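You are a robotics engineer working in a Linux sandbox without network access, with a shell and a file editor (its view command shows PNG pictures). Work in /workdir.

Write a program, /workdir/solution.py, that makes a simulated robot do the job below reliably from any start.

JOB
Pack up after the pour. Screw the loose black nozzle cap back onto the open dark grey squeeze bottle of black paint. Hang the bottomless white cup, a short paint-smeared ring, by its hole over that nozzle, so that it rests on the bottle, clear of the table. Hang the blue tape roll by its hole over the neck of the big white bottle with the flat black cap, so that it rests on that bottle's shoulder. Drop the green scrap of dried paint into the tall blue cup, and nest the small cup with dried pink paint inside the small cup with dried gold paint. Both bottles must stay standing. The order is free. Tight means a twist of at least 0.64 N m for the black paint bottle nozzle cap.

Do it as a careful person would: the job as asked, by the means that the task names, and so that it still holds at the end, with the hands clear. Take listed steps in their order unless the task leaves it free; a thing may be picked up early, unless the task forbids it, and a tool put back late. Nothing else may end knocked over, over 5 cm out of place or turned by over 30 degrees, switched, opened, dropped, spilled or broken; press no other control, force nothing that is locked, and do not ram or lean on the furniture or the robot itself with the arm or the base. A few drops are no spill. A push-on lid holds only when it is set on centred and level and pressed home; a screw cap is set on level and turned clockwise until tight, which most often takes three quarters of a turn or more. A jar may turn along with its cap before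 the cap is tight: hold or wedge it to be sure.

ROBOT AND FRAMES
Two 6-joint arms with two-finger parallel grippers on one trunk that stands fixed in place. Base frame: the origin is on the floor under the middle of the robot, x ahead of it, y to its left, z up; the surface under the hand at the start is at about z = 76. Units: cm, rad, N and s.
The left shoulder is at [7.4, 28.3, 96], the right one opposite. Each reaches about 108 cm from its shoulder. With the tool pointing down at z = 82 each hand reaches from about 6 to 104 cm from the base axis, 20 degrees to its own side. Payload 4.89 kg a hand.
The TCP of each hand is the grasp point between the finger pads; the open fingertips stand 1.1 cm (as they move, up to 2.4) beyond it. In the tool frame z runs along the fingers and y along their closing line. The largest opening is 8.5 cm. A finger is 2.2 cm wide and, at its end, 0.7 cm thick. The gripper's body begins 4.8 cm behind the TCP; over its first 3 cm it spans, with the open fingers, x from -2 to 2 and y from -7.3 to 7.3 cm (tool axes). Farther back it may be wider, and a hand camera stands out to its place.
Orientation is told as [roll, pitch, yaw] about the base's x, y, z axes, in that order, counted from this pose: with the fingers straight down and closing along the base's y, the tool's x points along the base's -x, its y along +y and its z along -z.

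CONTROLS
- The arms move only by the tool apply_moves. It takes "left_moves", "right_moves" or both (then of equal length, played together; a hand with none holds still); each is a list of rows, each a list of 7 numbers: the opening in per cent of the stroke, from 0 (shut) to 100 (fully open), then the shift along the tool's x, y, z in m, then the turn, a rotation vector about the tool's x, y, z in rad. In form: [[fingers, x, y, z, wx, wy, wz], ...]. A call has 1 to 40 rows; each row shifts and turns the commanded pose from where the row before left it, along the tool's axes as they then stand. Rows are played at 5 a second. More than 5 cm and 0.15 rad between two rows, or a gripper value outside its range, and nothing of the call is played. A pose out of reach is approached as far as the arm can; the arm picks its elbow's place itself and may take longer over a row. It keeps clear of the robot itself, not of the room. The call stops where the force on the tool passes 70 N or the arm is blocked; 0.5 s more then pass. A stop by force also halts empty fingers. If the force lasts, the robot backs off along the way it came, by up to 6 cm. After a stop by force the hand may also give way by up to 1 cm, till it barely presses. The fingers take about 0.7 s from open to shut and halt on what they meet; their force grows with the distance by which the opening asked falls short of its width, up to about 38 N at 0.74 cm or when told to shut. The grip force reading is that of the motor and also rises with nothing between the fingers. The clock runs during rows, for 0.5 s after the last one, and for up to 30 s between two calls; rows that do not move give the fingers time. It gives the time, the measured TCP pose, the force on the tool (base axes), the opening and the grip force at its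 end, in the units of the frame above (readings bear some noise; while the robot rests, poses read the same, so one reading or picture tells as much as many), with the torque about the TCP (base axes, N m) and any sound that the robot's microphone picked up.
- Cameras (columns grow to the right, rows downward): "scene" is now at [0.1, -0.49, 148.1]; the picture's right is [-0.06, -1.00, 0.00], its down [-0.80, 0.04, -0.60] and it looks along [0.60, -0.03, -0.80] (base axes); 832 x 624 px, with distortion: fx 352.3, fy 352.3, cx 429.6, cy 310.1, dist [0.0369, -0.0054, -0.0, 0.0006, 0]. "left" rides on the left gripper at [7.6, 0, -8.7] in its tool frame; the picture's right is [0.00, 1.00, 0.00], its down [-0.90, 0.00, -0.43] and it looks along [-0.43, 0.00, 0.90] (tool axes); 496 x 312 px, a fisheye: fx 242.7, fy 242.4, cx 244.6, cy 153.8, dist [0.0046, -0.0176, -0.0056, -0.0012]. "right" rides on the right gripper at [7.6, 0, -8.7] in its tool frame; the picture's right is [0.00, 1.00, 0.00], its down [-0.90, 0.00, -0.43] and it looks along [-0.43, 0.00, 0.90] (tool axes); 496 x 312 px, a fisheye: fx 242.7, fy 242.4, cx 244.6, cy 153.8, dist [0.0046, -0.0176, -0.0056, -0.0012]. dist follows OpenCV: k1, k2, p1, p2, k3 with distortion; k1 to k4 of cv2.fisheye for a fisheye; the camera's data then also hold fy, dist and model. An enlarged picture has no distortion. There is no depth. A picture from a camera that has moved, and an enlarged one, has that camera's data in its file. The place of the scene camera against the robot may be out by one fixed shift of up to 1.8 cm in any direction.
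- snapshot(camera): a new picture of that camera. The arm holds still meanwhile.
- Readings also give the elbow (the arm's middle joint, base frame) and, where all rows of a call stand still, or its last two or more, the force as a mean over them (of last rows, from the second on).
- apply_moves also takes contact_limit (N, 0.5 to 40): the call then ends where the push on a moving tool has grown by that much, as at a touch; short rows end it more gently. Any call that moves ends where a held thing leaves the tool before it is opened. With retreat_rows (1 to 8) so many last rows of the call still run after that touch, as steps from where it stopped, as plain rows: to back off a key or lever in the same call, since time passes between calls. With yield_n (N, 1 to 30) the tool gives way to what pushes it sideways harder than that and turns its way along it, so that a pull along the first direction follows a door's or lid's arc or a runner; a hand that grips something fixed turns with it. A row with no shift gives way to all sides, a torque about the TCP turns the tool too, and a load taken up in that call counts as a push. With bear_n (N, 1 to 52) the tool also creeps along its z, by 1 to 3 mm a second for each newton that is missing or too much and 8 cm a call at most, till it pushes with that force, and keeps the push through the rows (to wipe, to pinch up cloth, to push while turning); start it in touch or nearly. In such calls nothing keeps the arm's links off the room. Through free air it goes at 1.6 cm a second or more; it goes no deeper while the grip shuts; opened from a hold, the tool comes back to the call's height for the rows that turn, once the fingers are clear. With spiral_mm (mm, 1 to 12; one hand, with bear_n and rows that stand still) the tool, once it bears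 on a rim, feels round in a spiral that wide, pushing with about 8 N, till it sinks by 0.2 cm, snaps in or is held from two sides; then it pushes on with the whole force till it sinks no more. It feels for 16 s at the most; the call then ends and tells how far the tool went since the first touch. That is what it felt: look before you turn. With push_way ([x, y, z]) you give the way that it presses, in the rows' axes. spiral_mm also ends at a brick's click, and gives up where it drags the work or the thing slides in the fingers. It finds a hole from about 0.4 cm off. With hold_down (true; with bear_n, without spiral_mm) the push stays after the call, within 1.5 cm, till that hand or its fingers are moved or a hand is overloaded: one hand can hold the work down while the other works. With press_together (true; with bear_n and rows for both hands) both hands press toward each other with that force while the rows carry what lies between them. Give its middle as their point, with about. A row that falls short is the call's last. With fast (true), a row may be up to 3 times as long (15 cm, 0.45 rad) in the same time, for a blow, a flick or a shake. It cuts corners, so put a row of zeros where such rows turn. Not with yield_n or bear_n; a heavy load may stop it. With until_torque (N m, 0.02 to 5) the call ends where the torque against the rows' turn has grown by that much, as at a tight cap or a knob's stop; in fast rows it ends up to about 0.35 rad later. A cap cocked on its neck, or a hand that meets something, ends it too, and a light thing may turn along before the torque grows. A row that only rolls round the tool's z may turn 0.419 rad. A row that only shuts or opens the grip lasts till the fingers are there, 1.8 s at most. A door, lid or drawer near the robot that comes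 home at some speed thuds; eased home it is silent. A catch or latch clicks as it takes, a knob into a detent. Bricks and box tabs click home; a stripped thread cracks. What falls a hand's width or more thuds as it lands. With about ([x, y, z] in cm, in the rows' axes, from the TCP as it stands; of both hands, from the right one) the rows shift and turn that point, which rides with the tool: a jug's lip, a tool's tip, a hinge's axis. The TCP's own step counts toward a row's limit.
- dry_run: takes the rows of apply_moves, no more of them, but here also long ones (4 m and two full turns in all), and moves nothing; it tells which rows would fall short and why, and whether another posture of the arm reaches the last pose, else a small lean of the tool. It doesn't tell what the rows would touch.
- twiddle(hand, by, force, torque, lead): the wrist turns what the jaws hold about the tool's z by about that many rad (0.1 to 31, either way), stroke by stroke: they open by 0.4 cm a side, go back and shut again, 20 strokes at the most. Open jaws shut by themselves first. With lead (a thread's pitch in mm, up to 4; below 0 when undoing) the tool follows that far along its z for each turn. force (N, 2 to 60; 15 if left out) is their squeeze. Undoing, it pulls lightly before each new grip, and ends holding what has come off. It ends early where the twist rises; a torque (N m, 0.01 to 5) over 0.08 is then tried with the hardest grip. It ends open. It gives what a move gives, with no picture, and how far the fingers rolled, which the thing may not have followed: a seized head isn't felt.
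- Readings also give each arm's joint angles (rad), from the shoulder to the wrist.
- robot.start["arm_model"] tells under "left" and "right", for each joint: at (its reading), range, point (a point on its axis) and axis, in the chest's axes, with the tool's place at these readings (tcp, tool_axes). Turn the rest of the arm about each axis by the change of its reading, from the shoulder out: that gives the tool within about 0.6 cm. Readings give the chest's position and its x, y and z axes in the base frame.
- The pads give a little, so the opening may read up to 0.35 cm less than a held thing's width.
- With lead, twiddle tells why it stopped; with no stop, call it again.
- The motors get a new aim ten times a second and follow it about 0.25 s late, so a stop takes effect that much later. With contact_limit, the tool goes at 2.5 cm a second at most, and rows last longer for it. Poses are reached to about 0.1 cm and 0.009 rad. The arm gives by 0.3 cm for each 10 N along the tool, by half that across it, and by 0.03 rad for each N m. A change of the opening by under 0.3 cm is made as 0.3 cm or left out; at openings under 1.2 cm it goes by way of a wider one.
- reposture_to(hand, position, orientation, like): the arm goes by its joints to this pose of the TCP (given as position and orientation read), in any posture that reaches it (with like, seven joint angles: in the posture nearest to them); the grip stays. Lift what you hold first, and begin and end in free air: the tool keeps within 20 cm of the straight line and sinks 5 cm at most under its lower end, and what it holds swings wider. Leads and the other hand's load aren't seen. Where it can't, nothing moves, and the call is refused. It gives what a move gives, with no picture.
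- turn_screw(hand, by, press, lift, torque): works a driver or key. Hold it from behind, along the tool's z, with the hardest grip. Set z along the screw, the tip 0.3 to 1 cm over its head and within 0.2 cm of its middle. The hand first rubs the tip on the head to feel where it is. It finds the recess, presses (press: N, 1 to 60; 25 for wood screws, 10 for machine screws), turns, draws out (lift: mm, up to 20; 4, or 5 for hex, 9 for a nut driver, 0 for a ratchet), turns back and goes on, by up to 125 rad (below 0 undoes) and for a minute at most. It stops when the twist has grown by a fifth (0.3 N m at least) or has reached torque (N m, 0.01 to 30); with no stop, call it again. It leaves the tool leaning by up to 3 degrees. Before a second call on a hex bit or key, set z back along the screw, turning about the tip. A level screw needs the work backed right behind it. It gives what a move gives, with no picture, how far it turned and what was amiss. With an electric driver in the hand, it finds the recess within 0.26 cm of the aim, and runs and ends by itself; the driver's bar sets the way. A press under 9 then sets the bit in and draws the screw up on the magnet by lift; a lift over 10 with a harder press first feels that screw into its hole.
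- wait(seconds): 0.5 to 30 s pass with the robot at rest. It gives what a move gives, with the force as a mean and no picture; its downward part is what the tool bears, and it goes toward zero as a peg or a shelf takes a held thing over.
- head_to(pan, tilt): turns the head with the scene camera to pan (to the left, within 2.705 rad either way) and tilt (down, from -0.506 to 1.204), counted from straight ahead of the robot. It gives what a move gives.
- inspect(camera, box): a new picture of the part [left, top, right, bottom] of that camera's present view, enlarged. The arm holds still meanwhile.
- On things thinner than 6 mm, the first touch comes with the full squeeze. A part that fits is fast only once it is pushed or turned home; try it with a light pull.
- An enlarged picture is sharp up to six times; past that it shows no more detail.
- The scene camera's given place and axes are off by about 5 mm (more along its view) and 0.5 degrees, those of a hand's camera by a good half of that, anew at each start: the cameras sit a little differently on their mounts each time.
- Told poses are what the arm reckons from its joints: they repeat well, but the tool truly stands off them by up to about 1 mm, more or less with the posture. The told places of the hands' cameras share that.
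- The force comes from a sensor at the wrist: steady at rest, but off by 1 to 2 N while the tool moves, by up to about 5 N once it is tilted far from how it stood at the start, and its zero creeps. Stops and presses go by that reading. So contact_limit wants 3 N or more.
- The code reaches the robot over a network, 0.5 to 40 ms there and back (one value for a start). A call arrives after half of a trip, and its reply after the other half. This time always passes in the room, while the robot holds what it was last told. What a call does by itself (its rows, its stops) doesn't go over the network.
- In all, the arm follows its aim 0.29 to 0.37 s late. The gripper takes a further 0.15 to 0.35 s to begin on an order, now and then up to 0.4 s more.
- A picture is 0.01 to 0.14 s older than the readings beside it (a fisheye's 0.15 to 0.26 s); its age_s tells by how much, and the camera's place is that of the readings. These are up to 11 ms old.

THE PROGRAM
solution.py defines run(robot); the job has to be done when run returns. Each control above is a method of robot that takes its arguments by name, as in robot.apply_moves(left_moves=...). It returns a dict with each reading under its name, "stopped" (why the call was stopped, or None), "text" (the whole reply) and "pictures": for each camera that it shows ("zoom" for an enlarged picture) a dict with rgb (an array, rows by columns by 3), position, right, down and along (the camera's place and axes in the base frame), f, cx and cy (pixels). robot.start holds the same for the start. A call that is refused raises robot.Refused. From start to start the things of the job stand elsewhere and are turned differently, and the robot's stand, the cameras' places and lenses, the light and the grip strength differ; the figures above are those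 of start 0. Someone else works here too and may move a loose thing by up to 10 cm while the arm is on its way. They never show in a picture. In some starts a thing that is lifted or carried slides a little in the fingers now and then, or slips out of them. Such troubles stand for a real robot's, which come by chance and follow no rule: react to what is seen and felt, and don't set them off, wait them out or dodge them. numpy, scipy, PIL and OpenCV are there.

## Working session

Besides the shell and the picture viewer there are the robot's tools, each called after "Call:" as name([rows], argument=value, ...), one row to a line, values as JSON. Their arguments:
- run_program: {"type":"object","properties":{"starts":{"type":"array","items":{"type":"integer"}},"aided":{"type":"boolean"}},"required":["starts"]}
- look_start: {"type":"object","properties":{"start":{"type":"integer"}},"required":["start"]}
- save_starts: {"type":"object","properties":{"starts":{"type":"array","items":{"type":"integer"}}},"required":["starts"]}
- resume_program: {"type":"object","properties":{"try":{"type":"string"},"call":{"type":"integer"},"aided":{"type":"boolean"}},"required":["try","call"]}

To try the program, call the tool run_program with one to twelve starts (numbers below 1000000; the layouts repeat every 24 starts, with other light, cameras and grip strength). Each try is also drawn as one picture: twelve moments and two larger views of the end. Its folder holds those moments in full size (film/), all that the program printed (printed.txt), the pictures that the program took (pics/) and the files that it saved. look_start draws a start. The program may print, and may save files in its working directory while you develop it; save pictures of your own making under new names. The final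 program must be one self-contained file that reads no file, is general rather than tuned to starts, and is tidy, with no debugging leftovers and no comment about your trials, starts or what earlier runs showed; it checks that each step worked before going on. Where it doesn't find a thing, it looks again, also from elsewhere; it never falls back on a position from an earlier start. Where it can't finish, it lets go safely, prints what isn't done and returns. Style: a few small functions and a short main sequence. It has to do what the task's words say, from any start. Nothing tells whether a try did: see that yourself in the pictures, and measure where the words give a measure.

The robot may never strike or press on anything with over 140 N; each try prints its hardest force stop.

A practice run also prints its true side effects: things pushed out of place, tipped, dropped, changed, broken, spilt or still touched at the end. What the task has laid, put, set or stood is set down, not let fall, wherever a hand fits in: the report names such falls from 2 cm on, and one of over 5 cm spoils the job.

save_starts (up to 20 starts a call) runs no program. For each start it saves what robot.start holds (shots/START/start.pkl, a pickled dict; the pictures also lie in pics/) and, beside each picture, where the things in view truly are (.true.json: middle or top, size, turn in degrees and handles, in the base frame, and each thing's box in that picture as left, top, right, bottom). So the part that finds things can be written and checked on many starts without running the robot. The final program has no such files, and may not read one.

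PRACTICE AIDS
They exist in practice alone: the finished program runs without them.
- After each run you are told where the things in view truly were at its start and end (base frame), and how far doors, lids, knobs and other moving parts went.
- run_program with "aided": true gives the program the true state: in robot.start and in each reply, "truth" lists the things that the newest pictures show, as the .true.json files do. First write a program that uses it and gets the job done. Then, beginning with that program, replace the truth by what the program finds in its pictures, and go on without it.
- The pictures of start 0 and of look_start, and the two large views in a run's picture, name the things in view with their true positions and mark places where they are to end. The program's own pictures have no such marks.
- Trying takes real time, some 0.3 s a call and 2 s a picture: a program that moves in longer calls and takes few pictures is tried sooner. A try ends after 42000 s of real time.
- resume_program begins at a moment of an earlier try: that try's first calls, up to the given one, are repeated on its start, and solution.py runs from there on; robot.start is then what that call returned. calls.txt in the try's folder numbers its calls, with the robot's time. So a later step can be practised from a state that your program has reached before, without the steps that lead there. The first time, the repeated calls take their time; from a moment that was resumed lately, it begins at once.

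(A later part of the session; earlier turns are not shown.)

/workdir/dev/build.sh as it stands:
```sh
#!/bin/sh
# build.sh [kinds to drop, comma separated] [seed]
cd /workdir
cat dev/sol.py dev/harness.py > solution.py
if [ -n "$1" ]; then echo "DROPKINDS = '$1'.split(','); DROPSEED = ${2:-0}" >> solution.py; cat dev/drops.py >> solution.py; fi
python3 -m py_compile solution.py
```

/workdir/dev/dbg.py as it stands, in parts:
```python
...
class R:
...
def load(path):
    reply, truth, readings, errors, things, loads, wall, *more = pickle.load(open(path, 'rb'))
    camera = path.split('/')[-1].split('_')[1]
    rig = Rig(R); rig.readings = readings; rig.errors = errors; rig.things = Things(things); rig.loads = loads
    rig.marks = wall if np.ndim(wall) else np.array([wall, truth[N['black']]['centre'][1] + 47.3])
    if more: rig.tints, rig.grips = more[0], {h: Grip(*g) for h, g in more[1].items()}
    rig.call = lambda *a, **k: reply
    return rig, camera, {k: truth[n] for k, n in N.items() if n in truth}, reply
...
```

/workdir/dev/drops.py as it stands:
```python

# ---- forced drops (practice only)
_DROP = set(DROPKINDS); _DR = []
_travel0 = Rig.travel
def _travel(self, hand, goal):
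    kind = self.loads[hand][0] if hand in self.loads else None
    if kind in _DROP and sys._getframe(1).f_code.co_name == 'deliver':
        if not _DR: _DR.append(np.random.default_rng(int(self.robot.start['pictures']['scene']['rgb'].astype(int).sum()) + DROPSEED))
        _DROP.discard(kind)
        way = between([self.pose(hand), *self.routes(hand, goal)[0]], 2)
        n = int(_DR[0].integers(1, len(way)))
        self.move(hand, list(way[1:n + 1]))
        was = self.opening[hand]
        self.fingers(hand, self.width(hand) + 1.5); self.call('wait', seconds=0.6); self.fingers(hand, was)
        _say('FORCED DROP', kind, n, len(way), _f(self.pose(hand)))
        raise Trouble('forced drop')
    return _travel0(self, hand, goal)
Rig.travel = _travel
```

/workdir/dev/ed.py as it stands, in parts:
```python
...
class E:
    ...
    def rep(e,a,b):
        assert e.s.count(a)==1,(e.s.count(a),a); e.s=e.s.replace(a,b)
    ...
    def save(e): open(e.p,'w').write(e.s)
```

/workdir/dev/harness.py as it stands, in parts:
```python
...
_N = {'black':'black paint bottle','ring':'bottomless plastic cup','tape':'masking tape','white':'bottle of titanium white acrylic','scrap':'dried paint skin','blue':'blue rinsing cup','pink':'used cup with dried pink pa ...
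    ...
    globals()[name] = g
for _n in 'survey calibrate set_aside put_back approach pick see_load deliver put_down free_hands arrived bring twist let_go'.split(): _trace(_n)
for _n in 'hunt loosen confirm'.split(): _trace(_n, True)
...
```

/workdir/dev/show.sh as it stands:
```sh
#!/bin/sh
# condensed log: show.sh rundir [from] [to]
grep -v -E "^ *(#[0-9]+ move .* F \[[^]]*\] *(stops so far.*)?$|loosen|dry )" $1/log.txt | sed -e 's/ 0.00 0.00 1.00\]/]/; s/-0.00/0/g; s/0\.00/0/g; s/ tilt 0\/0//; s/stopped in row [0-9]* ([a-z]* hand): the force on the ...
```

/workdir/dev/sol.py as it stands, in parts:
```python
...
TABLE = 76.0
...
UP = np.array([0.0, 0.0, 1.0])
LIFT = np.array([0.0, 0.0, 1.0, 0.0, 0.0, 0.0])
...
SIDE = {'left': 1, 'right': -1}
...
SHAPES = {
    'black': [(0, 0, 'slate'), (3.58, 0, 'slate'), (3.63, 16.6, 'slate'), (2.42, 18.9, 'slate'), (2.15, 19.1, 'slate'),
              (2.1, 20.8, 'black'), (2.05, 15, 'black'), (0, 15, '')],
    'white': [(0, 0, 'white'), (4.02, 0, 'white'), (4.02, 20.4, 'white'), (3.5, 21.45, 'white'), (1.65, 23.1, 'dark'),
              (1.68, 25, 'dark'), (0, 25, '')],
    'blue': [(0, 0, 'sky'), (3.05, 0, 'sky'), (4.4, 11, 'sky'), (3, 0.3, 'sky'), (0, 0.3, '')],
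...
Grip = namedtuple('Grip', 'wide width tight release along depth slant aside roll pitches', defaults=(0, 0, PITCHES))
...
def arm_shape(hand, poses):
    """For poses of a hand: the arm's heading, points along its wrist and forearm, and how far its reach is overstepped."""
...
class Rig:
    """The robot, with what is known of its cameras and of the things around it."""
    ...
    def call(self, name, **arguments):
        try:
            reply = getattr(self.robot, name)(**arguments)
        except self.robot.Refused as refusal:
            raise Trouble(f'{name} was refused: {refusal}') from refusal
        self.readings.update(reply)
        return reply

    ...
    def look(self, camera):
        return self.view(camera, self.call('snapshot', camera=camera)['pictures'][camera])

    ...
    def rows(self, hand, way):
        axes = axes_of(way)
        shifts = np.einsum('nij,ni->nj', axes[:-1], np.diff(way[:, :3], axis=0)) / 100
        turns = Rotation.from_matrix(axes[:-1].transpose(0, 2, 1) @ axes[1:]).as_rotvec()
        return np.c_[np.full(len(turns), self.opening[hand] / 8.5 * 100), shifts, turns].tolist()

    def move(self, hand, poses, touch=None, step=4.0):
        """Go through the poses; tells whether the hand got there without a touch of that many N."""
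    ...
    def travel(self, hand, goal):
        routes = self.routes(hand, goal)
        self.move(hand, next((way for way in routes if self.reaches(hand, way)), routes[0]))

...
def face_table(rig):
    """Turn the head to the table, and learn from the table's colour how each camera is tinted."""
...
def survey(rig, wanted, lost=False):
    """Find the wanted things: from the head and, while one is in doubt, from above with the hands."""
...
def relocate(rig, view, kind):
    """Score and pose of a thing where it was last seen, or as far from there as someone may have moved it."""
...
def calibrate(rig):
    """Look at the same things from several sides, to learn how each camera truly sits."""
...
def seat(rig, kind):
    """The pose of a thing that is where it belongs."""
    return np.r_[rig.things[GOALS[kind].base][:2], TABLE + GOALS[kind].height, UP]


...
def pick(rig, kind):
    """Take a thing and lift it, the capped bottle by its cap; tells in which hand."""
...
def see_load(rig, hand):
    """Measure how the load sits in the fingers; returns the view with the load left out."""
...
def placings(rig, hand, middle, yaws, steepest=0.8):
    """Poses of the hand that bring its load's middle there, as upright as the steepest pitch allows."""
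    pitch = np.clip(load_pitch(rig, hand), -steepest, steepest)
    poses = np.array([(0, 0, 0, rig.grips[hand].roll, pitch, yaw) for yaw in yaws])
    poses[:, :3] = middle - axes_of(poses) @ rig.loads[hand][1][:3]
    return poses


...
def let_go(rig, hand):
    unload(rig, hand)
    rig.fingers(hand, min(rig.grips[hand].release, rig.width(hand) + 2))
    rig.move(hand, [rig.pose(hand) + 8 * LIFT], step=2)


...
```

```bash
cd /workdir && cat > dev/t_fk.py <<'E'
import pickle,glob,numpy as np,sys
sys.path.insert(0,'dev')
from scipy.spatial.transform import Rotation as R
from sol import *
np.set_printoptions(precision=1,suppress=True)
s=pickle.load(open(sorted(glob.glob('shots/*/start.pkl'))[0],'rb'))
def fk(hand,q):
    m=s['arm_model'][hand]; P=np.array(m['point']+[m['tcp']],float); A=np.array(m['axis'],float)
    for i in range(7):
        if not A[i].any(): continue
        r=R.from_rotvec(A[i]*(q[i]-m['at'][i])); P[i+1:]=P[i]+r.apply(P[i+1:]-P[i]); A[i+1:]=r.apply(A[i+1:])
    return P+[0,0,96],A
if __name__=='__main__':
  for f in ['runs/028_start48/c135_right_approach.pkl','runs/028_start47/c143_right_approach.pkl']:
    _,T,r=pickle.load(open(f,'rb'))[:3]
    P,A=fk('right',r['right_joint angles']); print(np.c_[P[:7],A],P[7])
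    pose=np.r_[r['right_position'],r['right_orientation']]
    print(arm_shape('right',pose[None])[1][0]); print(T['used cup with dried gold paint']['centre'])
E
python3 dev/t_fk.py
```

```text
[[  6.  -42.   96.    0.    0.    1. ]
 [ -3.6 -32.1  96.   -0.7   0.7   0. ]
 [ -3.6 -32.1  96.    0.    0.    0. ]
 [ 25.2 -22.4 128.5  -0.7   0.7   0. ]
 [ 29.6 -18.1  89.8   0.7  -0.7  -0. ]
 [ 20.8  -9.   89.8  -0.3  -0.3  -0.9]
 [ 30.2   0.4  94.6   0.6   0.6  -0.4]] [39.3  9.5 88.5]
[[ 23.9  -6.1  98.8]
 [ 20.8  -9.1  89.8]
 [ 25.5 -13.8  89.8]
 [ 30.1 -18.6  89.8]
 [ 29.5 -19.1  94.6]
 [ 29.  -19.7  99.5]
 [ 28.4 -20.2 104.3]
 [ 27.9 -20.8 109.1]
 [ 27.3 -21.3 114. ]
 [ 26.8 -21.8 118.8]
 [ 26.2 -22.4 123.6]
 [ 25.7 -22.9 128.5]]
[29.0, -11.4, 79.0]
[[  6.  -42.   96.    0.    0.    1. ]
 [ -2.2 -30.9  96.   -0.6   0.8   0. ]
 [ -2.2 -30.9  96.    0.    0.    0. ]
 [ 30.1 -23.4 125.6  -0.6   0.8  -0. ]
 [ 43.1 -13.8  89.9   0.6  -0.8  -0. ]
 [ 35.5  -3.6  89.9  -0.3  -0.3  -0.9]
 [ 45.4   5.3  94.7   0.6   0.6  -0.4]] [54.5 14.4 88.6]
[[ 39.   -1.   98.9]
 [ 35.5  -3.6  89.8]
 [ 39.5  -8.9  89.8]
 [ 43.4 -14.3  89.8]
 [ 41.8 -15.5  94.3]
 [ 40.2 -16.7  98.8]
 [ 38.6 -17.9 103.2]
 [ 37.  -19.1 107.7]
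 [ 35.4 -20.3 112.2]
 [ 33.7 -21.5 116.7]
 [ 32.1 -22.6 121.1]
 [ 30.5 -23.8 125.6]]
[44.2, -6.8, 79.0]
```

```bash
cd /workdir && sh dev/show.sh runs/028_start47 | grep -A42 "^bring (cap)"; grep -n "^GOALS" -A4 dev/sol_v3.py; grep -c leant runs/02[0-4]*/calls.txt | grep -v ":0" | head; head -5 runs/028_start47/calls.txt | cut -c1-200
```

```text
bring (cap) #94 t=141
  survey ((cap),False) #94 t=141
    hunt cap (0.58,[54.14 43.22 78.20]) ERR [0.14 0.22 -0.10]
    TRUE cap rel -1.0 28.0 z 78.3 tilt 0 found ERR [0.14 0.22 -0.10]
  pick (cap) #95 t=141
    approach (cap,{'left': 1, 'right': -1},(g7.2,PINCH)) #95 t=141
      choose (left,[54.14 43.22 78.28 0 0 0.26]) room [2.14] marks [67.12 61.75]
      track cap 1 (0.60,[54.07 43.15 78.20]) ERR [0.07 0.15 -0.10]
      track cap 1 (0.59,[54.06 43.10 78.20]) ERR [0.06 0.10 -0.10]
      track cap 1 (0.53,[54.05 43.07 78.20]) ERR [0.05 0.07 -0.10]
      -> left
    #105 fingers left [54.08 43.12 78.36 0 0.01 0.26] w 5.04 31.6 F [-0.5, 0.7, 2.6] 
    -> left
  deliver (left) #106 t=157
    choose (left,[55.13 15.08 98.16 0 0.01 -0.26]) room [7.74] marks [67.12 61.75]
    see_load (left) #109 t=161
      held [0.06 0.03 -0.50 0.01 0 -1.00] ERR [0.16 0.04 -0.09] tilt 0/1
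    track black 1 (0.54,[55.06 15.11 86.40]) ERR [0.06 0.11 0]
    #113 move left [55.09 15.08 98.49 -0.01 0.01 -0.26] w 5.0 30.8 F [-0.2, 0.0, 0.5] TOUCH
    choose (left,[55.10 15.06 97.50 0 0.01 -0.26]) room [7.26] marks [67.12 61.75]
    see_load (left) #117 t=170
      held [0.10 0.04 -0.55 0.01 0 -1.00] ERR [0.10 0.12 -0.03] tilt 1/1
    track black 1 (0.53,[55.05 15.12 86.40]) ERR [0.05 0.12 0]
    #121 move left [55.09 15.04 98.47 0 0.01 -0.26] w 5.0 30.6 F [-0.4, 0.1, 0.1] TOUCH
    choose (left,[55.13 15.05 97.45 0 0.01 -0.26]) room [7.17] marks [67.12 61.75]
    see_load (left) #125 t=179
      held [0.09 0.05 -0.53 0.02 0 -1.00] ERR [0.11 0.10 -0.08] tilt 1/0
    track black 1 (0.53,[55.10 15.11 86.40]) ERR [0.10 0.11 0]
    #129 move left [55.12 15.04 97.52 0 0.02 -0.26] w 5.0 30.8 F [-0.7, 0.3, 0.5] TOUCH
    let_go (left) #129 t=185
      #130 fingers left [55.12 15.04 97.52 0 0.02 -0.26] w 6.48 0.0 F [-0.3, 0.4, 0.1] 
  arrived (cap) #131 t=188
    track cap 0.45 (0.49,[54.98 15.13 98.00]) ERR [0.18 0.13 -0.10]
    -> True
  twist () #135 t=192
    approach (black,(right),(g8.5)) #135 t=192
      choose (right,[54.59 14.60 88.54 0 -1.13 0.79]) room [1.44] marks [67.12 61.75]
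      track black 1 (0.33,[55.08 15.18 86.40]) ERR [0.28 0.18 0]
      track black 11 (0.31,[55.12 15.19 86.40]) ERR [0.32 0.19 0]
      track black 1 (0.40,[54.88 14.95 86.40]) ERR [0.08 -0.05 0]
      track black 11 (0.37,[54.92 14.97 86.40]) ERR [0.12 -0.03 0]
      track black 1 (0.36,[54.75 14.81 86.40]) ERR [-0.05 -0.19 0]
      track black 11 (0.32,[54.75 14.82 86.40]) ERR [-0.05 -0.18 0]
70:GOALS = {
71-    'cap': Goal('black', 22, 0.45, 3), 'scrap': Goal('blue', 10.5, 2, 4), 'pink': Goal('gold', 5, 0.8, 3),
72-    'tape': Goal('white', 21.9, 1.9, 0), 'ring': Goal('cap', 20, 2.1, 3),
73-}
74-
1 1.2 s head_to
2 1.3 s dry_run
3 3.7 s apply_moves
4 3.8 s dry_run
5 7.5 s apply_moves
```

```bash
cd /workdir && grep -n "spiral" -B12 -A12 dev/sol_v3.py | sed -n 1,60p; cat > dev/x_cap.py <<'E'
def run(robot):
    rig = Rig(robot)
    face_table(rig); survey(rig, [k for k in SHAPES if k not in ('ring', 'scrap')]); calibrate(rig)
    hand = pick(rig, 'cap')
    rng = np.random.default_rng(1)
    for n in range(30):
        mode = ('touch3', 'touch7', 'spiral')[n % 3]
        if n % 3 == 0: a = rng.uniform(0, 6.28); off = (0.0, 0.1, 0.2, 0.3, 0.4)[n // 3 % 5] * np.array([np.cos(a), np.sin(a), 0])
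        pose = placings(rig, hand, seat(rig, 'cap')[:3], [-0.3])[0]
        rig.travel(hand, pose + 5 * LIFT) if n == 0 else rig.move(hand, [pose + 5 * LIFT], step=2)
        score, seen = relocate(rig, see_load(rig, hand), 'black'); rig.things['black'] = seen
        b0 = _T[_N['black']]['centre']
        pose = placings(rig, hand, seat(rig, 'cap')[:3] + off, [-0.3])[0]
        rig.move(hand, [pose + 1.6 * LIFT], 3, 0.5)
        text = ''
        if mode == 'spiral':
            rig.move(hand, [pose], 3, 0.3)
            if rig.pose(hand)[2] > pose[2] + 0.45:
                r = rig.call('apply_moves', **{hand + '_moves': rig.rows(hand, np.array([rig.pose(hand)] * 3))}, bear_n=6, spiral_mm=4)
                text = ' | '.join(l[:150] for l in r['text'].split('\n') if not l.startswith(('left', 'right', 'chest', 'head', 'time')))
        else:
            rig.move(hand, [pose], 3 if mode == 'touch3' else 7, 0.3)
        rig.look(hand)
        print(mode, np.round(off, 2), 'dz', np.round(rig.pose(hand) - pose, 2)[:3], 'bottle', b0, _T[_N['black']]['centre'], _T[_N['black']]['tilt'], 'cap', _T[_N['cap']]['centre'], text)
        rig.move(hand, [rig.pose(hand) + 3 * LIFT], step=1)
E
cat dev/sol.py dev/harness.py dev/x_cap.py > solution.py
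```

```text
822-        view = see_load(rig, hand)
823-        score, seen = relocate(rig, view, goal.base)
824-        if score < SEEN:
825-            raise Trouble(f'lost sight of the {goal.base}')
826-        rig.things[goal.base] = seen
827-        if np.linalg.norm(seen[:2] - base[:2]) > 1.5:
828-            continue
829-        pose = placings(rig, hand, np.r_[seen[:2], TABLE + goal.height], [pose[5]])[0]
830-        rig.move(hand, [pose + 7 * LIFT], step=2)
831-        if rig.move(hand, [pose + 1.6 * LIFT], 3, 0.5):
832-            rig.move(hand, [pose], 3, 0.3)
833-        if kind == 'cap' and goal.play < rig.pose(hand)[2] - pose[2] < 1.6:
834:            rig.call('apply_moves', **{hand + '_moves': [[0] * 7] * 5}, bear_n=10, spiral_mm=5)
835-        if rig.pose(hand)[2] < pose[2] + goal.play:
836-            return let_go(rig, hand)
837-        rig.move(hand, [pose + 8 * LIFT], step=2)
838-    raise Trouble(f'the {kind} would not go down')
839-
840-
841-def crowding(rig, spots, spared=None):
842-    """What speaks against a thing lying at each spot of the table: other things and the table's edges."""
843-    outside = np.abs(spots[:, :2] - [rig.wall - 17, rig.things['black'][1]]) - [8, 32]
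844-    return 3 * np.maximum(outside, 0).sum(1) - np.minimum(rig.gaps(spots, spared), 10)
845-
846-
```

Call:
run_program(starts=[47,49], aided=true)

```text
start 47: the program ran to its end; ended at 373 s after 229 calls; force stops 0; side effects: black bottle/cap is still touched; picture: runs/029_start47/film.png
truly, at the start (base frame, cm): black paint bottle middle [55.0, 15.0, 86.4], turned -90.0 degrees; bottomless plastic cup middle [100.0, 15.0, 86.8], turned -90.0 degrees; masking tape middle [50.0, -22.0, 77.2], turned -90.0 degrees; bottle of titanium white acrylic middle [57.0, -5.0, 88.4], turned -90.0 degrees; dried paint skin middle [43.9, 26.9, 76.6], turned 0.0 degrees; blue rinsing cup middle [57.0, 30.0, 81.5], turned -90.0 degrees; used cup with dried pink paint middle [44.0, 7.0, 79.0], turned -90.0 degrees; used cup with dried gold paint middle [44.0, -7.0, 79.0], turned -90.0 degrees; titanium white acrylic cap middle [57.0, -5.0, 100.3], turned -90.0 degrees
truly, at the end (base frame, cm): black paint bottle middle [56.1, 12.3, 86.4], turned -93.0 degrees; bottomless plastic cup middle [100.0, 15.0, 86.8], turned -90.0 degrees; masking tape middle [50.0, -22.0, 77.2], turned -90.0 degrees; bottle of titanium white acrylic middle [57.0, -5.0, 88.4], turned -90.0 degrees; dried paint skin middle [43.9, 26.9, 76.6], turned 0.0 degrees; blue rinsing cup middle [57.0, 30.0, 81.5], turned -90.0 degrees; used cup with dried pink paint middle [44.0, 7.0, 79.0], turned -90.0 degrees; used cup with dried gold paint middle [44.0, -7.0, 79.0], turned -90.0 degrees; black paint bottle nozzle cap middle [56.4, 12.3, 101.9], turned -120.0 degrees; titanium white acrylic cap middle [57.0, -5.0, 100.3], turned -90.0 degrees
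5.6, 13.9, 86.4] [55.6, 14.0, 86.4] 0 cap [55.7, 13.9, 99.1] the left tool went since the first touch: [-0.15, 0.08, -0.01]
touch3 [-0.15  0.37  0.  ] dz [ 0.05 -0.06  1.1 ] bottle [55.6, 13.9, 86.4] [55.6, 13.9, 86.4] 0 cap [55.5, 14.2, 99.1] 
touch7 [-0.15  0.37  0.  ] dz [ 0.02 -0.02  1.08] bottle [55.6, 13.9, 86.4] [55.6, 13.9, 86.4] 0 cap [55.5, 14.2, 99.1] 
spiral [-0.15  0.37  0.  ] dz [ 0.11 -0.03  1.06] bottle [55.6, 13.9, 86.4] [55.6, 13.9, 86.4] 0 cap [55.6, 14.2, 99.1] the left tool went since the first touch: [0.03, 0.0, 0.01]
touch3 [-0.  0.  0.] dz [0.08 0.   0.15] bottle [55.6, 13.9, 86.4] [55.7, 13.8, 86.4] 0 cap [55.7, 13.9, 98.2] 
touch7 [-0.  0.  0.] dz [ 0.04 -0.02  0.17] bottle [55.7, 13.7, 86.4] [55.8, 13.6, 86.4] 0 cap [55.8, 13.7, 98.2] 
spiral [-0.  0.  0.] dz [0.   0.01 0.18] bottle [55.7, 13.4, 86.4] [55.7, 13.3, 86.4] 1 cap [55.7, 13.4, 98.2] 
touch3 [ 0.05 -0.09  0.  ] dz [-0.02 -0.05  1.18] bottle [55.7, 13.0, 86.4] [55.7, 13.0, 86.4] 0 cap [55.7, 12.9, 99.1] 
touch7 [ 0.05 -0.09  0.  ] dz [-0.02 -0.07  0.17] bottle [55.7, 13.0, 86.4] [55.7, 12.8, 86.4] 0 cap [55.7, 12.9, 98.2] 
spiral [ 0.05 -0.09  0.  ] dz [-0.    0.02  0.17] bottle [55.8, 12.7, 86.4] [55.9, 12.6, 86.4] 0 cap [55.8, 12.6, 98.2] 
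touch3 [-0.17  0.11  0.  ] dz [-0.04  0.03  1.09] bottle [56.2, 12.2, 86.4] [56.2, 12.2, 86.4] 0 cap [55.9, 12.4, 99.1] 
touch7 [-0.17  0.11  0.  ] dz [ 0.09 -0.05  1.06] bottle [56.2, 12.2, 86.4] [56.2, 12.2, 86.4] 0 cap [56.0, 12.3, 99.1] 
spiral [-0.17  0.11  0.  ] dz [0.   0.02 1.06] bottle [56.2, 12.2, 86.4] [56.2, 12.2, 86.4] 0 cap [56.0, 12.4, 99.1] the left tool went since the first touch: [-0.05, 0.05, -0.01]
touch3 [-0.29 -0.09  0.  ] dz [-0.   -0.    1.11] bottle [56.2, 12.2, 86.4] [56.2, 12.2, 86.4] 0 cap [55.8, 12.2, 99.1] 
touch7 [-0.29 -0.09  0.  ] dz [ 0.05 -0.04  1.11] bottle [56.2, 12.2, 86.4] [56.2, 12.2, 86.4] 0 cap [55.9, 12.2, 99.1] 
spiral [-0.29 -0.09  0.  ] dz [0.16 0.01 1.13] bottle [56.2, 12.2, 86.4] [56.2, 12.2, 86.4] 0 cap [56.0, 12.2, 99.1] the left tool went since the first touch: [0.09, -0.02, -0.02]
touch3 [0.39 0.07 0.  ] dz [0.03 0.02 1.09] bottle [56.2, 12.3, 86.4] [56.2, 12.3, 86.4] 0 cap [56.6, 12.4, 99.1] 
touch7 [0.39 0.07 0.  ] dz [0.05 0.01 1.08] bottle [56.2, 12.3, 86.4] [56.2, 12.3, 86.4] 0 cap [56.5, 12.4, 99.1] 
spiral [0.39 0.07 0.  ] dz [-0.01  0.    1.09] bottle [56.2, 12.3, 86.4] [56.1, 12.3, 86.4] 0 cap [56.5, 12.3, 99.1] the left tool went since the first touch: [-0.02, 0.0, 0.01]

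start 49: the program ran to its end; ended at 387 s after 230 calls; force stops 0; side effects: black bottle/cap is still touched; picture: runs/029_start49/film.png
truly, at the start (base frame, cm): black paint bottle middle [50.0, 15.0, 86.4], turned -90.0 degrees; bottomless plastic cup middle [95.0, 15.0, 86.8], turned -90.0 degrees; masking tape middle [45.0, -22.0, 77.2], turned -90.0 degrees; bottle of titanium white acrylic middle [52.0, -5.0, 88.4], turned -90.0 degrees; dried paint skin middle [38.9, 26.9, 76.6], turned 0.0 degrees; blue rinsing cup middle [52.0, 30.0, 81.5], turned -90.0 degrees; used cup with dried pink paint middle [39.0, 7.0, 79.0], turned -90.0 degrees; used cup with dried gold paint middle [39.0, -7.0, 79.0], turned -90.0 degrees; titanium white acrylic cap middle [52.0, -5.0, 100.3], turned -90.0 degrees
truly, at the end (base frame, cm): black paint bottle middle [50.3, 14.7, 86.4], turned -89.0 degrees; bottomless plastic cup middle [95.0, 15.0, 86.8], turned -90.0 degrees; masking tape middle [45.0, -22.0, 77.2], turned -90.0 degrees; bottle of titanium white acrylic middle [52.0, -5.0, 88.4], turned -90.0 degrees; dried paint skin middle [38.9, 26.9, 76.6], turned 0.0 degrees; blue rinsing cup middle [52.0, 30.0, 81.5], turned -90.0 degrees; used cup with dried pink paint middle [39.0, 7.0, 79.0], turned -90.0 degrees; used cup with dried gold paint middle [39.0, -7.0, 79.0], turned -90.0 degrees; black paint bottle nozzle cap middle [50.7, 14.7, 101.9], turned -121.0 degrees; titanium white acrylic cap middle [52.0, -5.0, 100.3], turned -90.0 degrees; white mixing cup middle [70.0, -51.0, 80.8], turned -90.0 degrees
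t tool went since the first touch: [0.05, 0.02, -0.02]
touch3 [-0.15  0.37  0.  ] dz [ 0.03 -0.03  1.14] bottle [50.4, 14.9, 86.4] [50.4, 14.9, 86.4] 0 cap [50.3, 15.2, 99.1] 
touch7 [-0.15  0.37  0.  ] dz [ 0.04 -0.02  1.13] bottle [50.4, 14.9, 86.4] [50.4, 14.9, 86.4] 0 cap [50.3, 15.2, 99.1] 
spiral [-0.15  0.37  0.  ] dz [0.02 0.03 1.15] bottle [50.4, 14.9, 86.4] [50.4, 14.9, 86.4] 0 cap [50.2, 15.2, 99.1] the left tool went since the first touch: [-0.01, 0.02, 0.0]
touch3 [-0.  0.  0.] dz [ 0.01 -0.04  0.23] bottle [50.4, 14.9, 86.4] [50.5, 14.8, 86.4] 0 cap [50.4, 14.8, 98.2] 
touch7 [-0.  0.  0.] dz [-0.01 -0.03  1.11] bottle [50.2, 14.7, 86.4] [50.2, 14.7, 86.4] 0 cap [50.2, 14.7, 99.1] 
spiral [-0.  0.  0.] dz [-0.    0.04  0.25] bottle [50.2, 14.7, 86.4] [50.3, 14.8, 86.4] 0 cap [50.2, 14.8, 98.2] 
touch3 [ 0.05 -0.09  0.  ] dz [0.1  0.04 1.17] bottle [50.3, 14.7, 86.4] [50.3, 14.7, 86.4] 0 cap [50.4, 14.7, 99.1] 
touch7 [ 0.05 -0.09  0.  ] dz [-0.01 -0.03  1.2 ] bottle [50.3, 14.7, 86.4] [50.3, 14.7, 86.4] 0 cap [50.3, 14.6, 99.1] 
spiral [ 0.05 -0.09  0.  ] dz [-0.09  0.02  1.17] bottle [50.3, 14.7, 86.4] [50.2, 14.8, 86.4] 0 cap [50.2, 14.7, 99.1] the left tool went since the first touch: [-0.13, 0.05, -0.01]
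touch3 [-0.17  0.11  0.  ] dz [-0.01  0.01  1.14] bottle [50.3, 14.7, 86.4] [50.3, 14.7, 86.4] 0 cap [50.1, 14.9, 99.1] 
touch7 [-0.17  0.11  0.  ] dz [ 0.02 -0.03  1.16] bottle [50.3, 14.7, 86.4] [50.3, 14.7, 86.4] 0 cap [50.1, 14.8, 99.1] 
spiral [-0.17  0.11  0.  ] dz [-0.    0.    1.14] bottle [50.3, 14.7, 86.4] [50.3, 14.7, 86.4] 0 cap [50.1, 14.8, 99.1] the left tool went since the first touch: [-0.02, 0.03, -0.01]
touch3 [-0.29 -0.09  0.  ] dz [-0.06  0.01  1.18] bottle [50.3, 14.7, 86.4] [50.3, 14.7, 86.4] 0 cap [49.9, 14.6, 99.1] 
touch7 [-0.29 -0.09  0.  ] dz [0.01 0.02 1.17] bottle [50.3, 14.7, 86.4] [50.3, 14.7, 86.4] 0 cap [50.0, 14.6, 99.1] 
spiral [-0.29 -0.09  0.  ] dz [-0.02 -0.08  1.19] bottle [50.3, 14.7, 86.4] [50.3, 14.7, 86.4] 0 cap [50.0, 14.6, 99.1] the left tool went since the first touch: [-0.01, -0.06, 0.01]
touch3 [0.39 0.07 0.  ] dz [0.06 0.04 1.21] bottle [50.3, 14.7, 86.4] [50.3, 14.7, 86.4] 0 cap [50.7, 14.8, 99.1] 
touch7 [0.39 0.07 0.  ] dz [ 0.07 -0.01  1.17] bottle [50.3, 14.7, 86.4] [50.3, 14.7, 86.4] 0 cap [50.7, 14.7, 99.1] 
spiral [0.39 0.07 0.  ] dz [ 0.07 -0.08  1.17] bottle [50.3, 14.7, 86.4] [50.3, 14.7, 86.4] 0 cap [50.7, 14.7, 99.1] the left tool went since the first touch: [0.02, -0.02, 0.0]
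```

```bash
cd /workdir && for s in 47 49; do cut -c1-110 runs/029_start$s/printed.txt | head -14; done; grep -h "bear\|felt\|spiral\|_call\|deliver left \[" runs/029_start47/log.txt | head -3 | cut -c1-400; grep -h -E "#[0-9]+ deliver left" runs/02[0-4]*/log.txt | cut -c1-220 | tail -30
```

```text
touch3 [-0. -0.  0.] dz [0.01 0.06 0.16] bottle [55.0, 15.0, 86.4] [55.1, 15.0, 86.4] 0 cap [55.0, 15.1, 98.2]
touch7 [-0. -0.  0.] dz [0.02 0.01 0.21] bottle [55.3, 14.7, 86.4] [55.3, 14.6, 86.4] 0 cap [55.3, 14.7, 98.2]
spiral [-0. -0.  0.] dz [-0.04 -0.    0.18] bottle [55.4, 14.3, 86.4] [55.4, 14.2, 86.4] 1 cap [55.3, 14.3, 98
touch3 [ 0.1  -0.03  0.  ] dz [ 0.04 -0.03  1.11] bottle [55.6, 13.9, 86.4] [55.6, 13.9, 86.4] 0 cap [55.7, 13
touch7 [ 0.1  -0.03  0.  ] dz [ 0.09 -0.01  1.1 ] bottle [55.6, 13.9, 86.4] [55.6, 13.9, 86.4] 0 cap [55.8, 13
spiral [ 0.1  -0.03  0.  ] dz [-0.14  0.02  1.11] bottle [55.6, 13.9, 86.4] [55.5, 14.0, 86.4] 1 cap [55.5, 13
touch3 [0.12 0.16 0.  ] dz [ 0.01 -0.04  1.01] bottle [55.6, 13.9, 86.4] [55.6, 13.9, 86.4] 0 cap [55.7, 14.0,
touch7 [0.12 0.16 0.  ] dz [-0.   -0.02  1.07] bottle [55.6, 13.9, 86.4] [55.6, 13.9, 86.4] 0 cap [55.7, 14.1,
spiral [0.12 0.16 0.  ] dz [-0.1  -0.02  1.1 ] bottle [55.6, 13.9, 86.4] [55.6, 13.9, 86.4] 0 cap [55.7, 14.0,
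touch3 [ 0.28 -0.1   0.  ] dz [ 0.05 -0.01  1.11] bottle [55.6, 13.9, 86.4] [55.6, 13.9, 86.4] 0 cap [55.9, 13
touch7 [ 0.28 -0.1   0.  ] dz [ 0.02 -0.07  1.09] bottle [55.6, 13.9, 86.4] [55.6, 13.9, 86.4] 0 cap [55.9, 13
spiral [ 0.28 -0.1   0.  ] dz [-0.15  0.1   1.12] bottle [55.6, 13.9, 86.4] [55.6, 14.0, 86.4] 0 cap [55.7, 13
touch3 [-0.15  0.37  0.  ] dz [ 0.05 -0.06  1.1 ] bottle [55.6, 13.9, 86.4] [55.6, 13.9, 86.4] 0 cap [55.5, 14
touch7 [-0.15  0.37  0.  ] dz [ 0.02 -0.02  1.08] bottle [55.6, 13.9, 86.4] [55.6, 13.9, 86.4] 0 cap [55.5, 14
touch3 [-0. -0.  0.] dz [0.03 0.06 0.19] bottle [50.0, 15.0, 86.4] [50.0, 15.1, 86.4] 0 cap [50.1, 15.1, 98.2]
touch7 [-0. -0.  0.] dz [ 0.04 -0.03  0.19] bottle [50.1, 15.1, 86.4] [50.1, 15.1, 86.4] 0 cap [50.1, 15.1, 98
spiral [-0. -0.  0.] dz [-0.07  0.08  0.17] bottle [50.2, 15.1, 86.4] [50.1, 15.2, 86.4] 0 cap [50.1, 15.2, 98
touch3 [ 0.1  -0.03  0.  ] dz [-0.05  0.01  1.19] bottle [50.3, 15.3, 86.4] [50.3, 15.3, 86.4] 0 cap [50.4, 15
touch7 [ 0.1  -0.03  0.  ] dz [ 0.05 -0.    0.22] bottle [50.3, 15.3, 86.4] [50.4, 15.2, 86.4] 0 cap [50.4, 15
spiral [ 0.1  -0.03  0.  ] dz [ 0.05 -0.09  1.14] bottle [50.5, 14.9, 86.4] [50.5, 14.9, 86.4] 0 cap [50.6, 14
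touch3 [0.12 0.16 0.  ] dz [-0.04 -0.01  1.18] bottle [50.5, 14.9, 86.4] [50.5, 14.9, 86.4] 0 cap [50.6, 15.0,
touch7 [0.12 0.16 0.  ] dz [-0.04  0.05  1.17] bottle [50.5, 14.9, 86.4] [50.5, 14.9, 86.4] 0 cap [50.6, 15.0,
spiral [0.12 0.16 0.  ] dz [-0.08  0.03  1.15] bottle [50.5, 14.9, 86.4] [50.4, 14.9, 86.4] 0 cap [50.5, 15.1,
touch3 [ 0.28 -0.1   0.  ] dz [-0.02  0.04  1.17] bottle [50.4, 14.9, 86.4] [50.4, 14.9, 86.4] 0 cap [50.7, 14
touch7 [ 0.28 -0.1   0.  ] dz [-0.05  0.02  1.15] bottle [50.4, 14.9, 86.4] [50.4, 14.9, 86.4] 0 cap [50.6, 14
spiral [ 0.28 -0.1   0.  ] dz [ 0.07 -0.03  1.2 ] bottle [50.4, 14.9, 86.4] [50.4, 14.9, 86.4] 0 cap [50.8, 14
touch3 [-0.15  0.37  0.  ] dz [ 0.03 -0.03  1.14] bottle [50.4, 14.9, 86.4] [50.4, 14.9, 86.4] 0 cap [50.3, 15
touch7 [-0.15  0.37  0.  ] dz [ 0.04 -0.02  1.13] bottle [50.4, 14.9, 86.4] [50.4, 14.9, 86.4] 0 cap [50.3, 15
      #62 deliver left [50.08 -5.01 98.13 0.00 0.00 -0.52] w 5.0 32.0 F [1.5, 0.2, 0.7] stopped in row 5 (left hand): it sank and bears again, or is the left tool went since the first touch: [0.02, 0.02, -0.91] stopped i
      #46 deliver left [49.99 5.24 98.18 0.01 -0.01 -0.52] w 5.09 42.8 F [0.3, -3.2, 10.1]  the left tool went since the first touch: [0.0, 0.2, 0.0]
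      #46 deliver left [45.17 14.87 98.14 -0.00 -0.00 -0.27] w 5.04 34.7 F [0.3, -0.4, 0.1] stopped in row 5 (left hand): it sank and bears again, or is the left tool went since the first touch: [-0.08, -0.18, -0.95] sto
      #46 deliver left [45.03 9.94 98.16 0.01 -0.01 -0.53] w 5.05 31.7 F [-0.2, 0.5, 1.1] stopped in row 5 (left hand): it sank and bears again, or is the left tool went since the first touch: [-0.02, -0.14, -0.93] stopp
      #55 deliver left [50.08 14.90 98.14 0.00 0.03 -0.27] w 5.0 38.9 F [0.2, 0.3, 1.3] stopped in row 5 (left hand): it sank and bears again, or is the left tool went since the first touch: [0.11, -0.1, -0.98] stopped i
      #47 deliver left [40.01 9.91 98.48 0.00 0.00 -0.53] w 5.05 29.5 F [0.1, 0.7, 1.1] stopped in row 5 (left hand): it sank and bears again, or is the left tool went since the first touch: [-0.03, -0.14, -0.95] stopped
      #47 deliver left [49.97 4.95 97.28 0.00 0.04 -0.53] w 4.95 39.3 F [-0.1, 2.9, 7.4]  the left tool went since the first touch: [0.05, -0.1, -0.01]
      #47 deliver left [45.01 10.00 98.17 -0.01 0.03 -0.53] w 5.05 28.8 F [0.4, -0.1, 1.2] stopped in row 5 (left hand): it sank and bears again, or is the left tool went since the first touch: [0.02, -0.04, -1.0] stoppe
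      #47 deliver left [44.67 0.08 98.22 0.02 -0.02 -0.53] w 5.07 33.9 F [7.6, -1.0, 7.8]  the left tool went since the first touch: [-0.38, 0.05, 0.02]
```

```bash
cd /workdir && cat dev/ed.py && python3 - <<'E'
import sys; sys.path.insert(0,'dev')
from ed import E
e=E()
e.rep("""        pose = placings(rig, hand, seat(rig, kind)[:3], [pose[5]])[0]
        rig.move(hand, [pose + 7 * LIFT], step=2)
        if rig.move(hand, [pose + 1.6 * LIFT], 3, 0.5):
            rig.move(hand, [pose], 3, 0.3)
        if rig.pose(hand)[2] < pose[2] + goal.play:
            return let_go(rig, hand)
""","""        pose = placings(rig, hand, seat(rig, kind)[:3], [pose[5]])[0]
        lower(rig, hand, pose, goal.play)
        if rig.pose(hand)[2] < pose[2] + goal.play:
            return let_go(rig, hand)
""")
e.rep('''def deliver(rig, hand):''','''def lower(rig, hand, pose, play):
    """Go down to the pose by touch; where a rim is in the way, try again a little to each side."""
    rig.move(hand, [pose + 7 * LIFT], step=2)
    if rig.move(hand, [pose + 1.6 * LIFT], 3, 0.5):
        for i in range(10):
            aim = pose + 0.07 * np.sqrt(i) * heading(2.4 * i)
            rig.move(hand, [aim + 1.6 * LIFT, aim], 3, 0.3)
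            if rig.pose(hand)[2] < pose[2] + play:
                break


def deliver(rig, hand):''')
e.rep("goal.ahead * np.array([np.cos(pose[5]), np.sin(pose[5]), 0, 0, 0, 0]))","goal.ahead * heading(pose[5]))")
e.rep('''def hand_turns(''','''def heading(yaw):
    """A level step of 1 cm for a hand's pose."""
    return np.array([np.cos(yaw), np.sin(yaw), 0, 0, 0, 0])


def hand_turns(''')
e.rep("""    heading = np.arctan2(y, x) + SIDE[hand] * np.arcsin(np.minimum(13.3 / np.hypot(x, y), 1))
    across = np.c_[-np.sin(heading), np.cos(heading), 0 * heading]""","""    swing = np.arctan2(y, x) + SIDE[hand] * np.arcsin(np.minimum(13.3 / np.hypot(x, y), 1))
    across = np.c_[-np.sin(swing), np.cos(swing), 0 * swing]""")
e.rep("return heading, np.stack([wrist, joint, (joint + end) / 2, *np.linspace(end, elbow, 9)], 1), strain","return swing, np.stack([wrist, joint, (joint + end) / 2, *np.linspace(end, elbow, 9)], 1) - 2 * UP, strain")
e.rep("the arm's heading, points along its wrist and forearm, and how far its reach is overstepped.","the arm's swing, points low in its wrist and forearm, and by how much it overreaches.")
e.rep("""            heading, arm, strain = arm_shape(hand, poses)
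            twist = (poses[:, 5] - heading + np.pi)""","""            swing, arm, strain = arm_shape(hand, poses)
            twist = (poses[:, 5] - swing + np.pi)""")
e.rep("heading[i] + twist[i]","swing[i] + twist[i]")
e.rep("arm[..., 2].min(1) - TABLE - 5]","arm[..., 2].min(1) - TABLE - 4.3]")
e.rep("Grip(8.5, 7.1, 6.4, 8.5, 1.8, 0.8, 1,","Grip(8.5, 7.1, 6.4, 8.5, 3, 0.8, 1,")
e.save()
E
grep -n "heading" dev/sol.py; sed -i "s/'survey calibrate set_aside/'survey lower calibrate set_aside/" dev/harness.py; sh dev/build.sh
```

```text
P='/workdir/dev/sol.py'
class E:
    def __init__(e,p=P): e.p=p; e.s=open(p).read()
    def rep(e,a,b):
        assert e.s.count(a)==1,(e.s.count(a),a); e.s=e.s.replace(a,b)
    def block(e,start,end,new):
        i=e.s.index(start); j=e.s.index(end,i+1) if end else len(e.s); e.s=e.s[:i]+new+e.s[j:]
    def func(e,name,new):
        import re
        m=re.search(r'^( *)def '+name+r'\(',e.s,re.M); ind=m.group(1)
        n=re.compile(r'\n+(?='+(ind+r'(def |@)|' if ind else '')+r'[^ \n])').search(e.s,m.end())
        e.s=e.s[:m.start()]+new.strip('\n')+(e.s[n.start():] if n else '\n')
    def save(e): open(e.p,'w').write(e.s)
397:def heading(yaw):
906:            aim = pose + 0.07 * np.sqrt(i) * heading(2.4 * i)
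920:        rig.travel(hand, pose + 8 * LIFT + goal.ahead * heading(pose[5]))
```

```bash
cd /workdir && grep -n "def lower" -A12 dev/sol.py && grep -n "BOTTLE_GRIP =" dev/sol.py && grep -c "def lower" solution.py && grep -c "DROPKINDS\|x_cap" solution.py; ls runs | tail -3
```

```text
901:def lower(rig, hand, pose, play):
902-    """Go down to the pose by touch; where a rim is in the way, try again a little to each side."""
903-    rig.move(hand, [pose + 7 * LIFT], step=2)
904-    if rig.move(hand, [pose + 1.6 * LIFT], 3, 0.5):
905-        for i in range(10):
906-            aim = pose + 0.07 * np.sqrt(i) * heading(2.4 * i)
907-            rig.move(hand, [aim + 1.6 * LIFT, aim], 3, 0.3)
908-            if rig.pose(hand)[2] < pose[2] + play:
909-                break
910-
911-
912-def deliver(rig, hand):
913-    """Set the load on or into the thing where it belongs."""
73:BOTTLE_GRIP = Grip(8.5, 7.1, 6.4, 8.5, 3, 0.8, 1, pitches=(-65, -55))
1
0
028_start48
029_start47
029_start49
```

```bash
cd /workdir && sh dev/build.sh cap,scrap,pink,tape,ring 1 && tail -3 solution.py
```

```text
        raise Trouble('forced drop')
    return _travel0(self, hand, goal)
Rig.travel = _travel
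```

Call:
run_program(starts=[50,51,52,53], aided=true)

```text
start 50: the program ran to its end; ended at 570 s after 397 calls; force stops 0; side effects: open cup tipped; open cup was dropped, not set down; picture: runs/030_start50/film.png
truly, at the start (base frame, cm): black paint bottle middle [45.0, 5.0, 86.4], turned -90.0 degrees; bottomless plastic cup middle [90.0, 5.0, 86.8], turned -90.0 degrees; masking tape middle [40.0, -32.0, 77.2], turned -90.0 degrees; bottle of titanium white acrylic middle [47.0, -15.0, 88.4], turned -90.0 degrees; dried paint skin middle [33.9, 16.9, 76.6], turned 0.0 degrees; blue rinsing cup middle [47.0, 20.0, 81.5], turned -90.0 degrees; used cup with dried pink paint middle [34.0, -3.0, 79.0], turned -90.0 degrees; used cup with dried gold paint middle [34.0, -17.0, 79.0], turned -90.0 degrees; titanium white acrylic cap middle [47.0, -15.0, 100.3], turned -90.0 degrees
truly, at the end (base frame, cm): black paint bottle middle [45.1, 4.9, 86.4], turned -106.0 degrees; masking tape middle [47.0, -15.0, 97.9], turned -60.0 degrees; bottle of titanium white acrylic middle [47.0, -15.0, 88.4], turned -90.0 degrees; dried paint skin middle [47.4, 19.9, 77.0], turned -111.0 degrees; blue rinsing cup middle [47.0, 20.1, 81.5], turned -94.0 degrees; used cup with dried pink paint middle [34.0, -17.1, 81.1], turned -95.0 degrees; used cup with dried gold paint middle [34.0, -17.1, 79.0], turned -91.0 degrees; titanium white acrylic cap middle [47.0, -15.0, 100.3], turned -90.0 degrees; white mixing cup middle [65.0, -61.0, 80.8], turned -90.0 degrees
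truly, parts that move: paint spinner turns from 0 (shut) to 360 (open) degrees: -0 at the start, -0 to -0 on the way, 0 at the end
Trouble with the pink: forced drop.
Trouble with the scrap: stopped in row 4 (left hand): the held thing left the tool; the commanded pose is now the measured one.
Trouble with the scrap: stopped in row 2 (left hand): the held thing left the tool; the commanded pose is now the measured one.
Trouble with the scrap: forced drop.
Trouble with the cap: forced drop.
Trouble with the ring: forced drop.
Trouble with the tape: forced drop.
All done.

start 51: the program ran to its end; ended at 1217 s after 1066 calls; force stops 0; side effects: used pink tipped; open cup tipped; paint skin on the floor; open cup was dropped, not set down; picture: runs/030_start51/film.png
truly, at the start (base frame, cm): black paint bottle middle [40.0, 15.0, 86.4], turned -90.0 degrees; bottomless plastic cup middle [85.0, 15.0, 86.8], turned -90.0 degrees; masking tape middle [35.0, -22.0, 77.2], turned -90.0 degrees; bottle of titanium white acrylic middle [42.0, -5.0, 88.4], turned -90.0 degrees; dried paint skin middle [28.9, 26.9, 76.6], turned 0.0 degrees; blue rinsing cup middle [42.0, 30.0, 81.5], turned -90.0 degrees; used cup with dried pink paint middle [29.0, 7.0, 79.0], turned -90.0 degrees; used cup with dried gold paint middle [29.0, -7.0, 79.0], turned -90.0 degrees; titanium white acrylic cap middle [42.0, -5.0, 100.3], turned -90.0 degrees
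truly, at the end (base frame, cm): black paint bottle middle [40.3, 15.0, 86.4], turned -90.0 degrees; bottomless plastic cup middle [64.8, 6.8, 78.6], turned -85.0 degrees; masking tape middle [42.0, -5.1, 98.1], turned 80.0 degrees; bottle of titanium white acrylic middle [42.0, -5.0, 88.4], turned -90.0 degrees; blue rinsing cup middle [42.0, 30.0, 81.5], turned -95.0 degrees; used cup with dried gold paint middle [29.0, -7.0, 79.0], turned -90.0 degrees; white mixing cup middle [60.0, -51.0, 80.8], turned -90.0 degrees; black paint bottle nozzle cap middle [40.3, 15.0, 97.8], turned -27.0 degrees; wooden stir stick middle [58.0, -62.0, 76.1], turned -8.0 degrees; wooden stir stick middle [59.0, -66.0, 76.1], turned 5.0 degrees
truly, parts that move: paint spinner turns from 0 (shut) to 360 (open) degrees: -0 at the start, -0 to -0 on the way, -0 at the end
Trouble with the pink: forced drop.
Trouble with the pink: lost sight of the pink.
Trouble with the pink: lost sight of the pink.
Trouble with the pink: could not get round the pink.
Trouble with the pink: lost sight of the pink.
Trouble with the pink: lost sight of the pink.
Trouble with the pink: could not get round the pink.
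Trouble with the pink: lost sight of the pink.
Trouble with the pink: lost sight of the pink.
Trouble with the pink: lost sight of the pink.
Trouble with the scrap: forced drop.
Trouble with the scrap: the scrap is not in sight.
Trouble with the cap: forced drop.
Trouble with the ring: forced drop.
Trouble with the tape: forced drop.
Not done: pink, scrap

start 52: the program ran to its end; ended at 642 s after 440 calls; force stops 0; side effects: open cup tipped; open cup was dropped, not set down; picture: runs/030_start52/film.png
truly, at the start (base frame, cm): black paint bottle middle [50.0, 0.0, 86.4], turned -90.0 degrees; bottomless plastic cup middle [95.0, 0.0, 86.8], turned -90.0 degrees; masking tape middle [45.0, -37.0, 77.2], turned -90.0 degrees; bottle of titanium white acrylic middle [52.0, -20.0, 88.4], turned -90.0 degrees; dried paint skin middle [38.9, 11.9, 76.6], turned 0.0 degrees; blue rinsing cup middle [52.0, 15.0, 81.5], turned -90.0 degrees; used cup with dried pink paint middle [39.0, -8.0, 79.0], turned -90.0 degrees; used cup with dried gold paint middle [39.0, -22.0, 79.0], turned -90.0 degrees; titanium white acrylic cap middle [52.0, -20.0, 100.3], turned -90.0 degrees; black paint bottle nozzle cap middle [49.0, 28.0, 78.3], turned -90.0 degrees
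truly, at the end (base frame, cm): black paint bottle middle [50.5, -0.2, 86.4], turned -105.0 degrees; bottomless plastic cup middle [67.5, -28.6, 79.6], turned 162.0 degrees; masking tape middle [52.0, -20.0, 98.2], turned 105.0 degrees; bottle of titanium white acrylic middle [52.0, -20.0, 88.4], turned -90.0 degrees; blue rinsing cup middle [52.0, 15.1, 81.5], turned -88.0 degrees; used cup with dried pink paint middle [38.9, -21.8, 81.2], turned -3.0 degrees; used cup with dried gold paint middle [38.9, -21.8, 79.0], turned -95.0 degrees; titanium white acrylic cap middle [52.0, -20.0, 100.3], turned -90.0 degrees
truly, parts that move: paint spinner turns from 0 (shut) to 360 (open) degrees: -0 at the start, -0 to -0 on the way, -0 at the end
Trouble with the pink: forced drop.
Trouble with the scrap: forced drop.
Trouble with the cap: forced drop.
Trouble with the cap: lost sight of the black.
Trouble with drawing the right hand back: the right hand fell short.
Trouble with the ring: forced drop.
Trouble with the tape: forced drop.
All done.

start 53: the program ran to its end; ended at 1108 s after 803 calls; force stops 0; side effects: none; picture: runs/030_start53/film.png
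truly, at the start (base frame, cm): black paint bottle middle [40.0, 10.0, 86.4], turned -90.0 degrees; bottomless plastic cup middle [85.0, 10.0, 86.8], turned -90.0 degrees; masking tape middle [35.0, -27.0, 77.2], turned -90.0 degrees; bottle of titanium white acrylic middle [42.0, -10.0, 88.4], turned -90.0 degrees; dried paint skin middle [28.9, 21.9, 76.6], turned 0.0 degrees; blue rinsing cup middle [42.0, 25.0, 81.5], turned -90.0 degrees; used cup with dried pink paint middle [29.0, 2.0, 79.0], turned -90.0 degrees; used cup with dried gold paint middle [29.0, -12.0, 79.0], turned -90.0 degrees; titanium white acrylic cap middle [42.0, -10.0, 100.3], turned -90.0 degrees
truly, at the end (base frame, cm): black paint bottle middle [39.9, 9.9, 86.4], turned -90.0 degrees; bottomless plastic cup middle [85.0, 10.0, 86.8], turned -90.0 degrees; masking tape middle [42.0, -10.0, 97.9], turned -30.0 degrees; bottle of titanium white acrylic middle [42.0, -10.0, 88.4], turned -90.0 degrees; dried paint skin middle [42.4, 25.4, 77.0], turned -74.0 degrees; blue rinsing cup middle [42.2, 25.1, 81.5], turned -91.0 degrees; used cup with dried pink paint middle [28.9, -12.6, 81.1], turned -28.0 degrees; used cup with dried gold paint middle [28.9, -12.6, 79.0], turned -78.0 degrees; white mixing cup middle [60.0, -56.0, 80.8], turned -90.0 degrees; titanium white acrylic cap middle [42.0, -10.0, 100.3], turned -90.0 degrees; wooden stir stick middle [58.0, -67.0, 76.1], turned -8.0 degrees
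Trouble with the pink: lost sight of the pink.
Trouble with the pink: forced drop.
Trouble with the scrap: stopped in row 4 (left hand): the held thing left the tool; the commanded pose is now the measured one.
Trouble with the scrap: forced drop.
Trouble with the cap: forced drop.
Trouble with the cap: could not get round the cap.
Trouble with the cap: could not get round the cap.
Trouble with the cap: could not get round the cap.
Trouble with the cap: could not get round the cap.
Trouble with the cap: could not get round the cap.
Trouble with the tape: forced drop.
Not done: cap, ring
```

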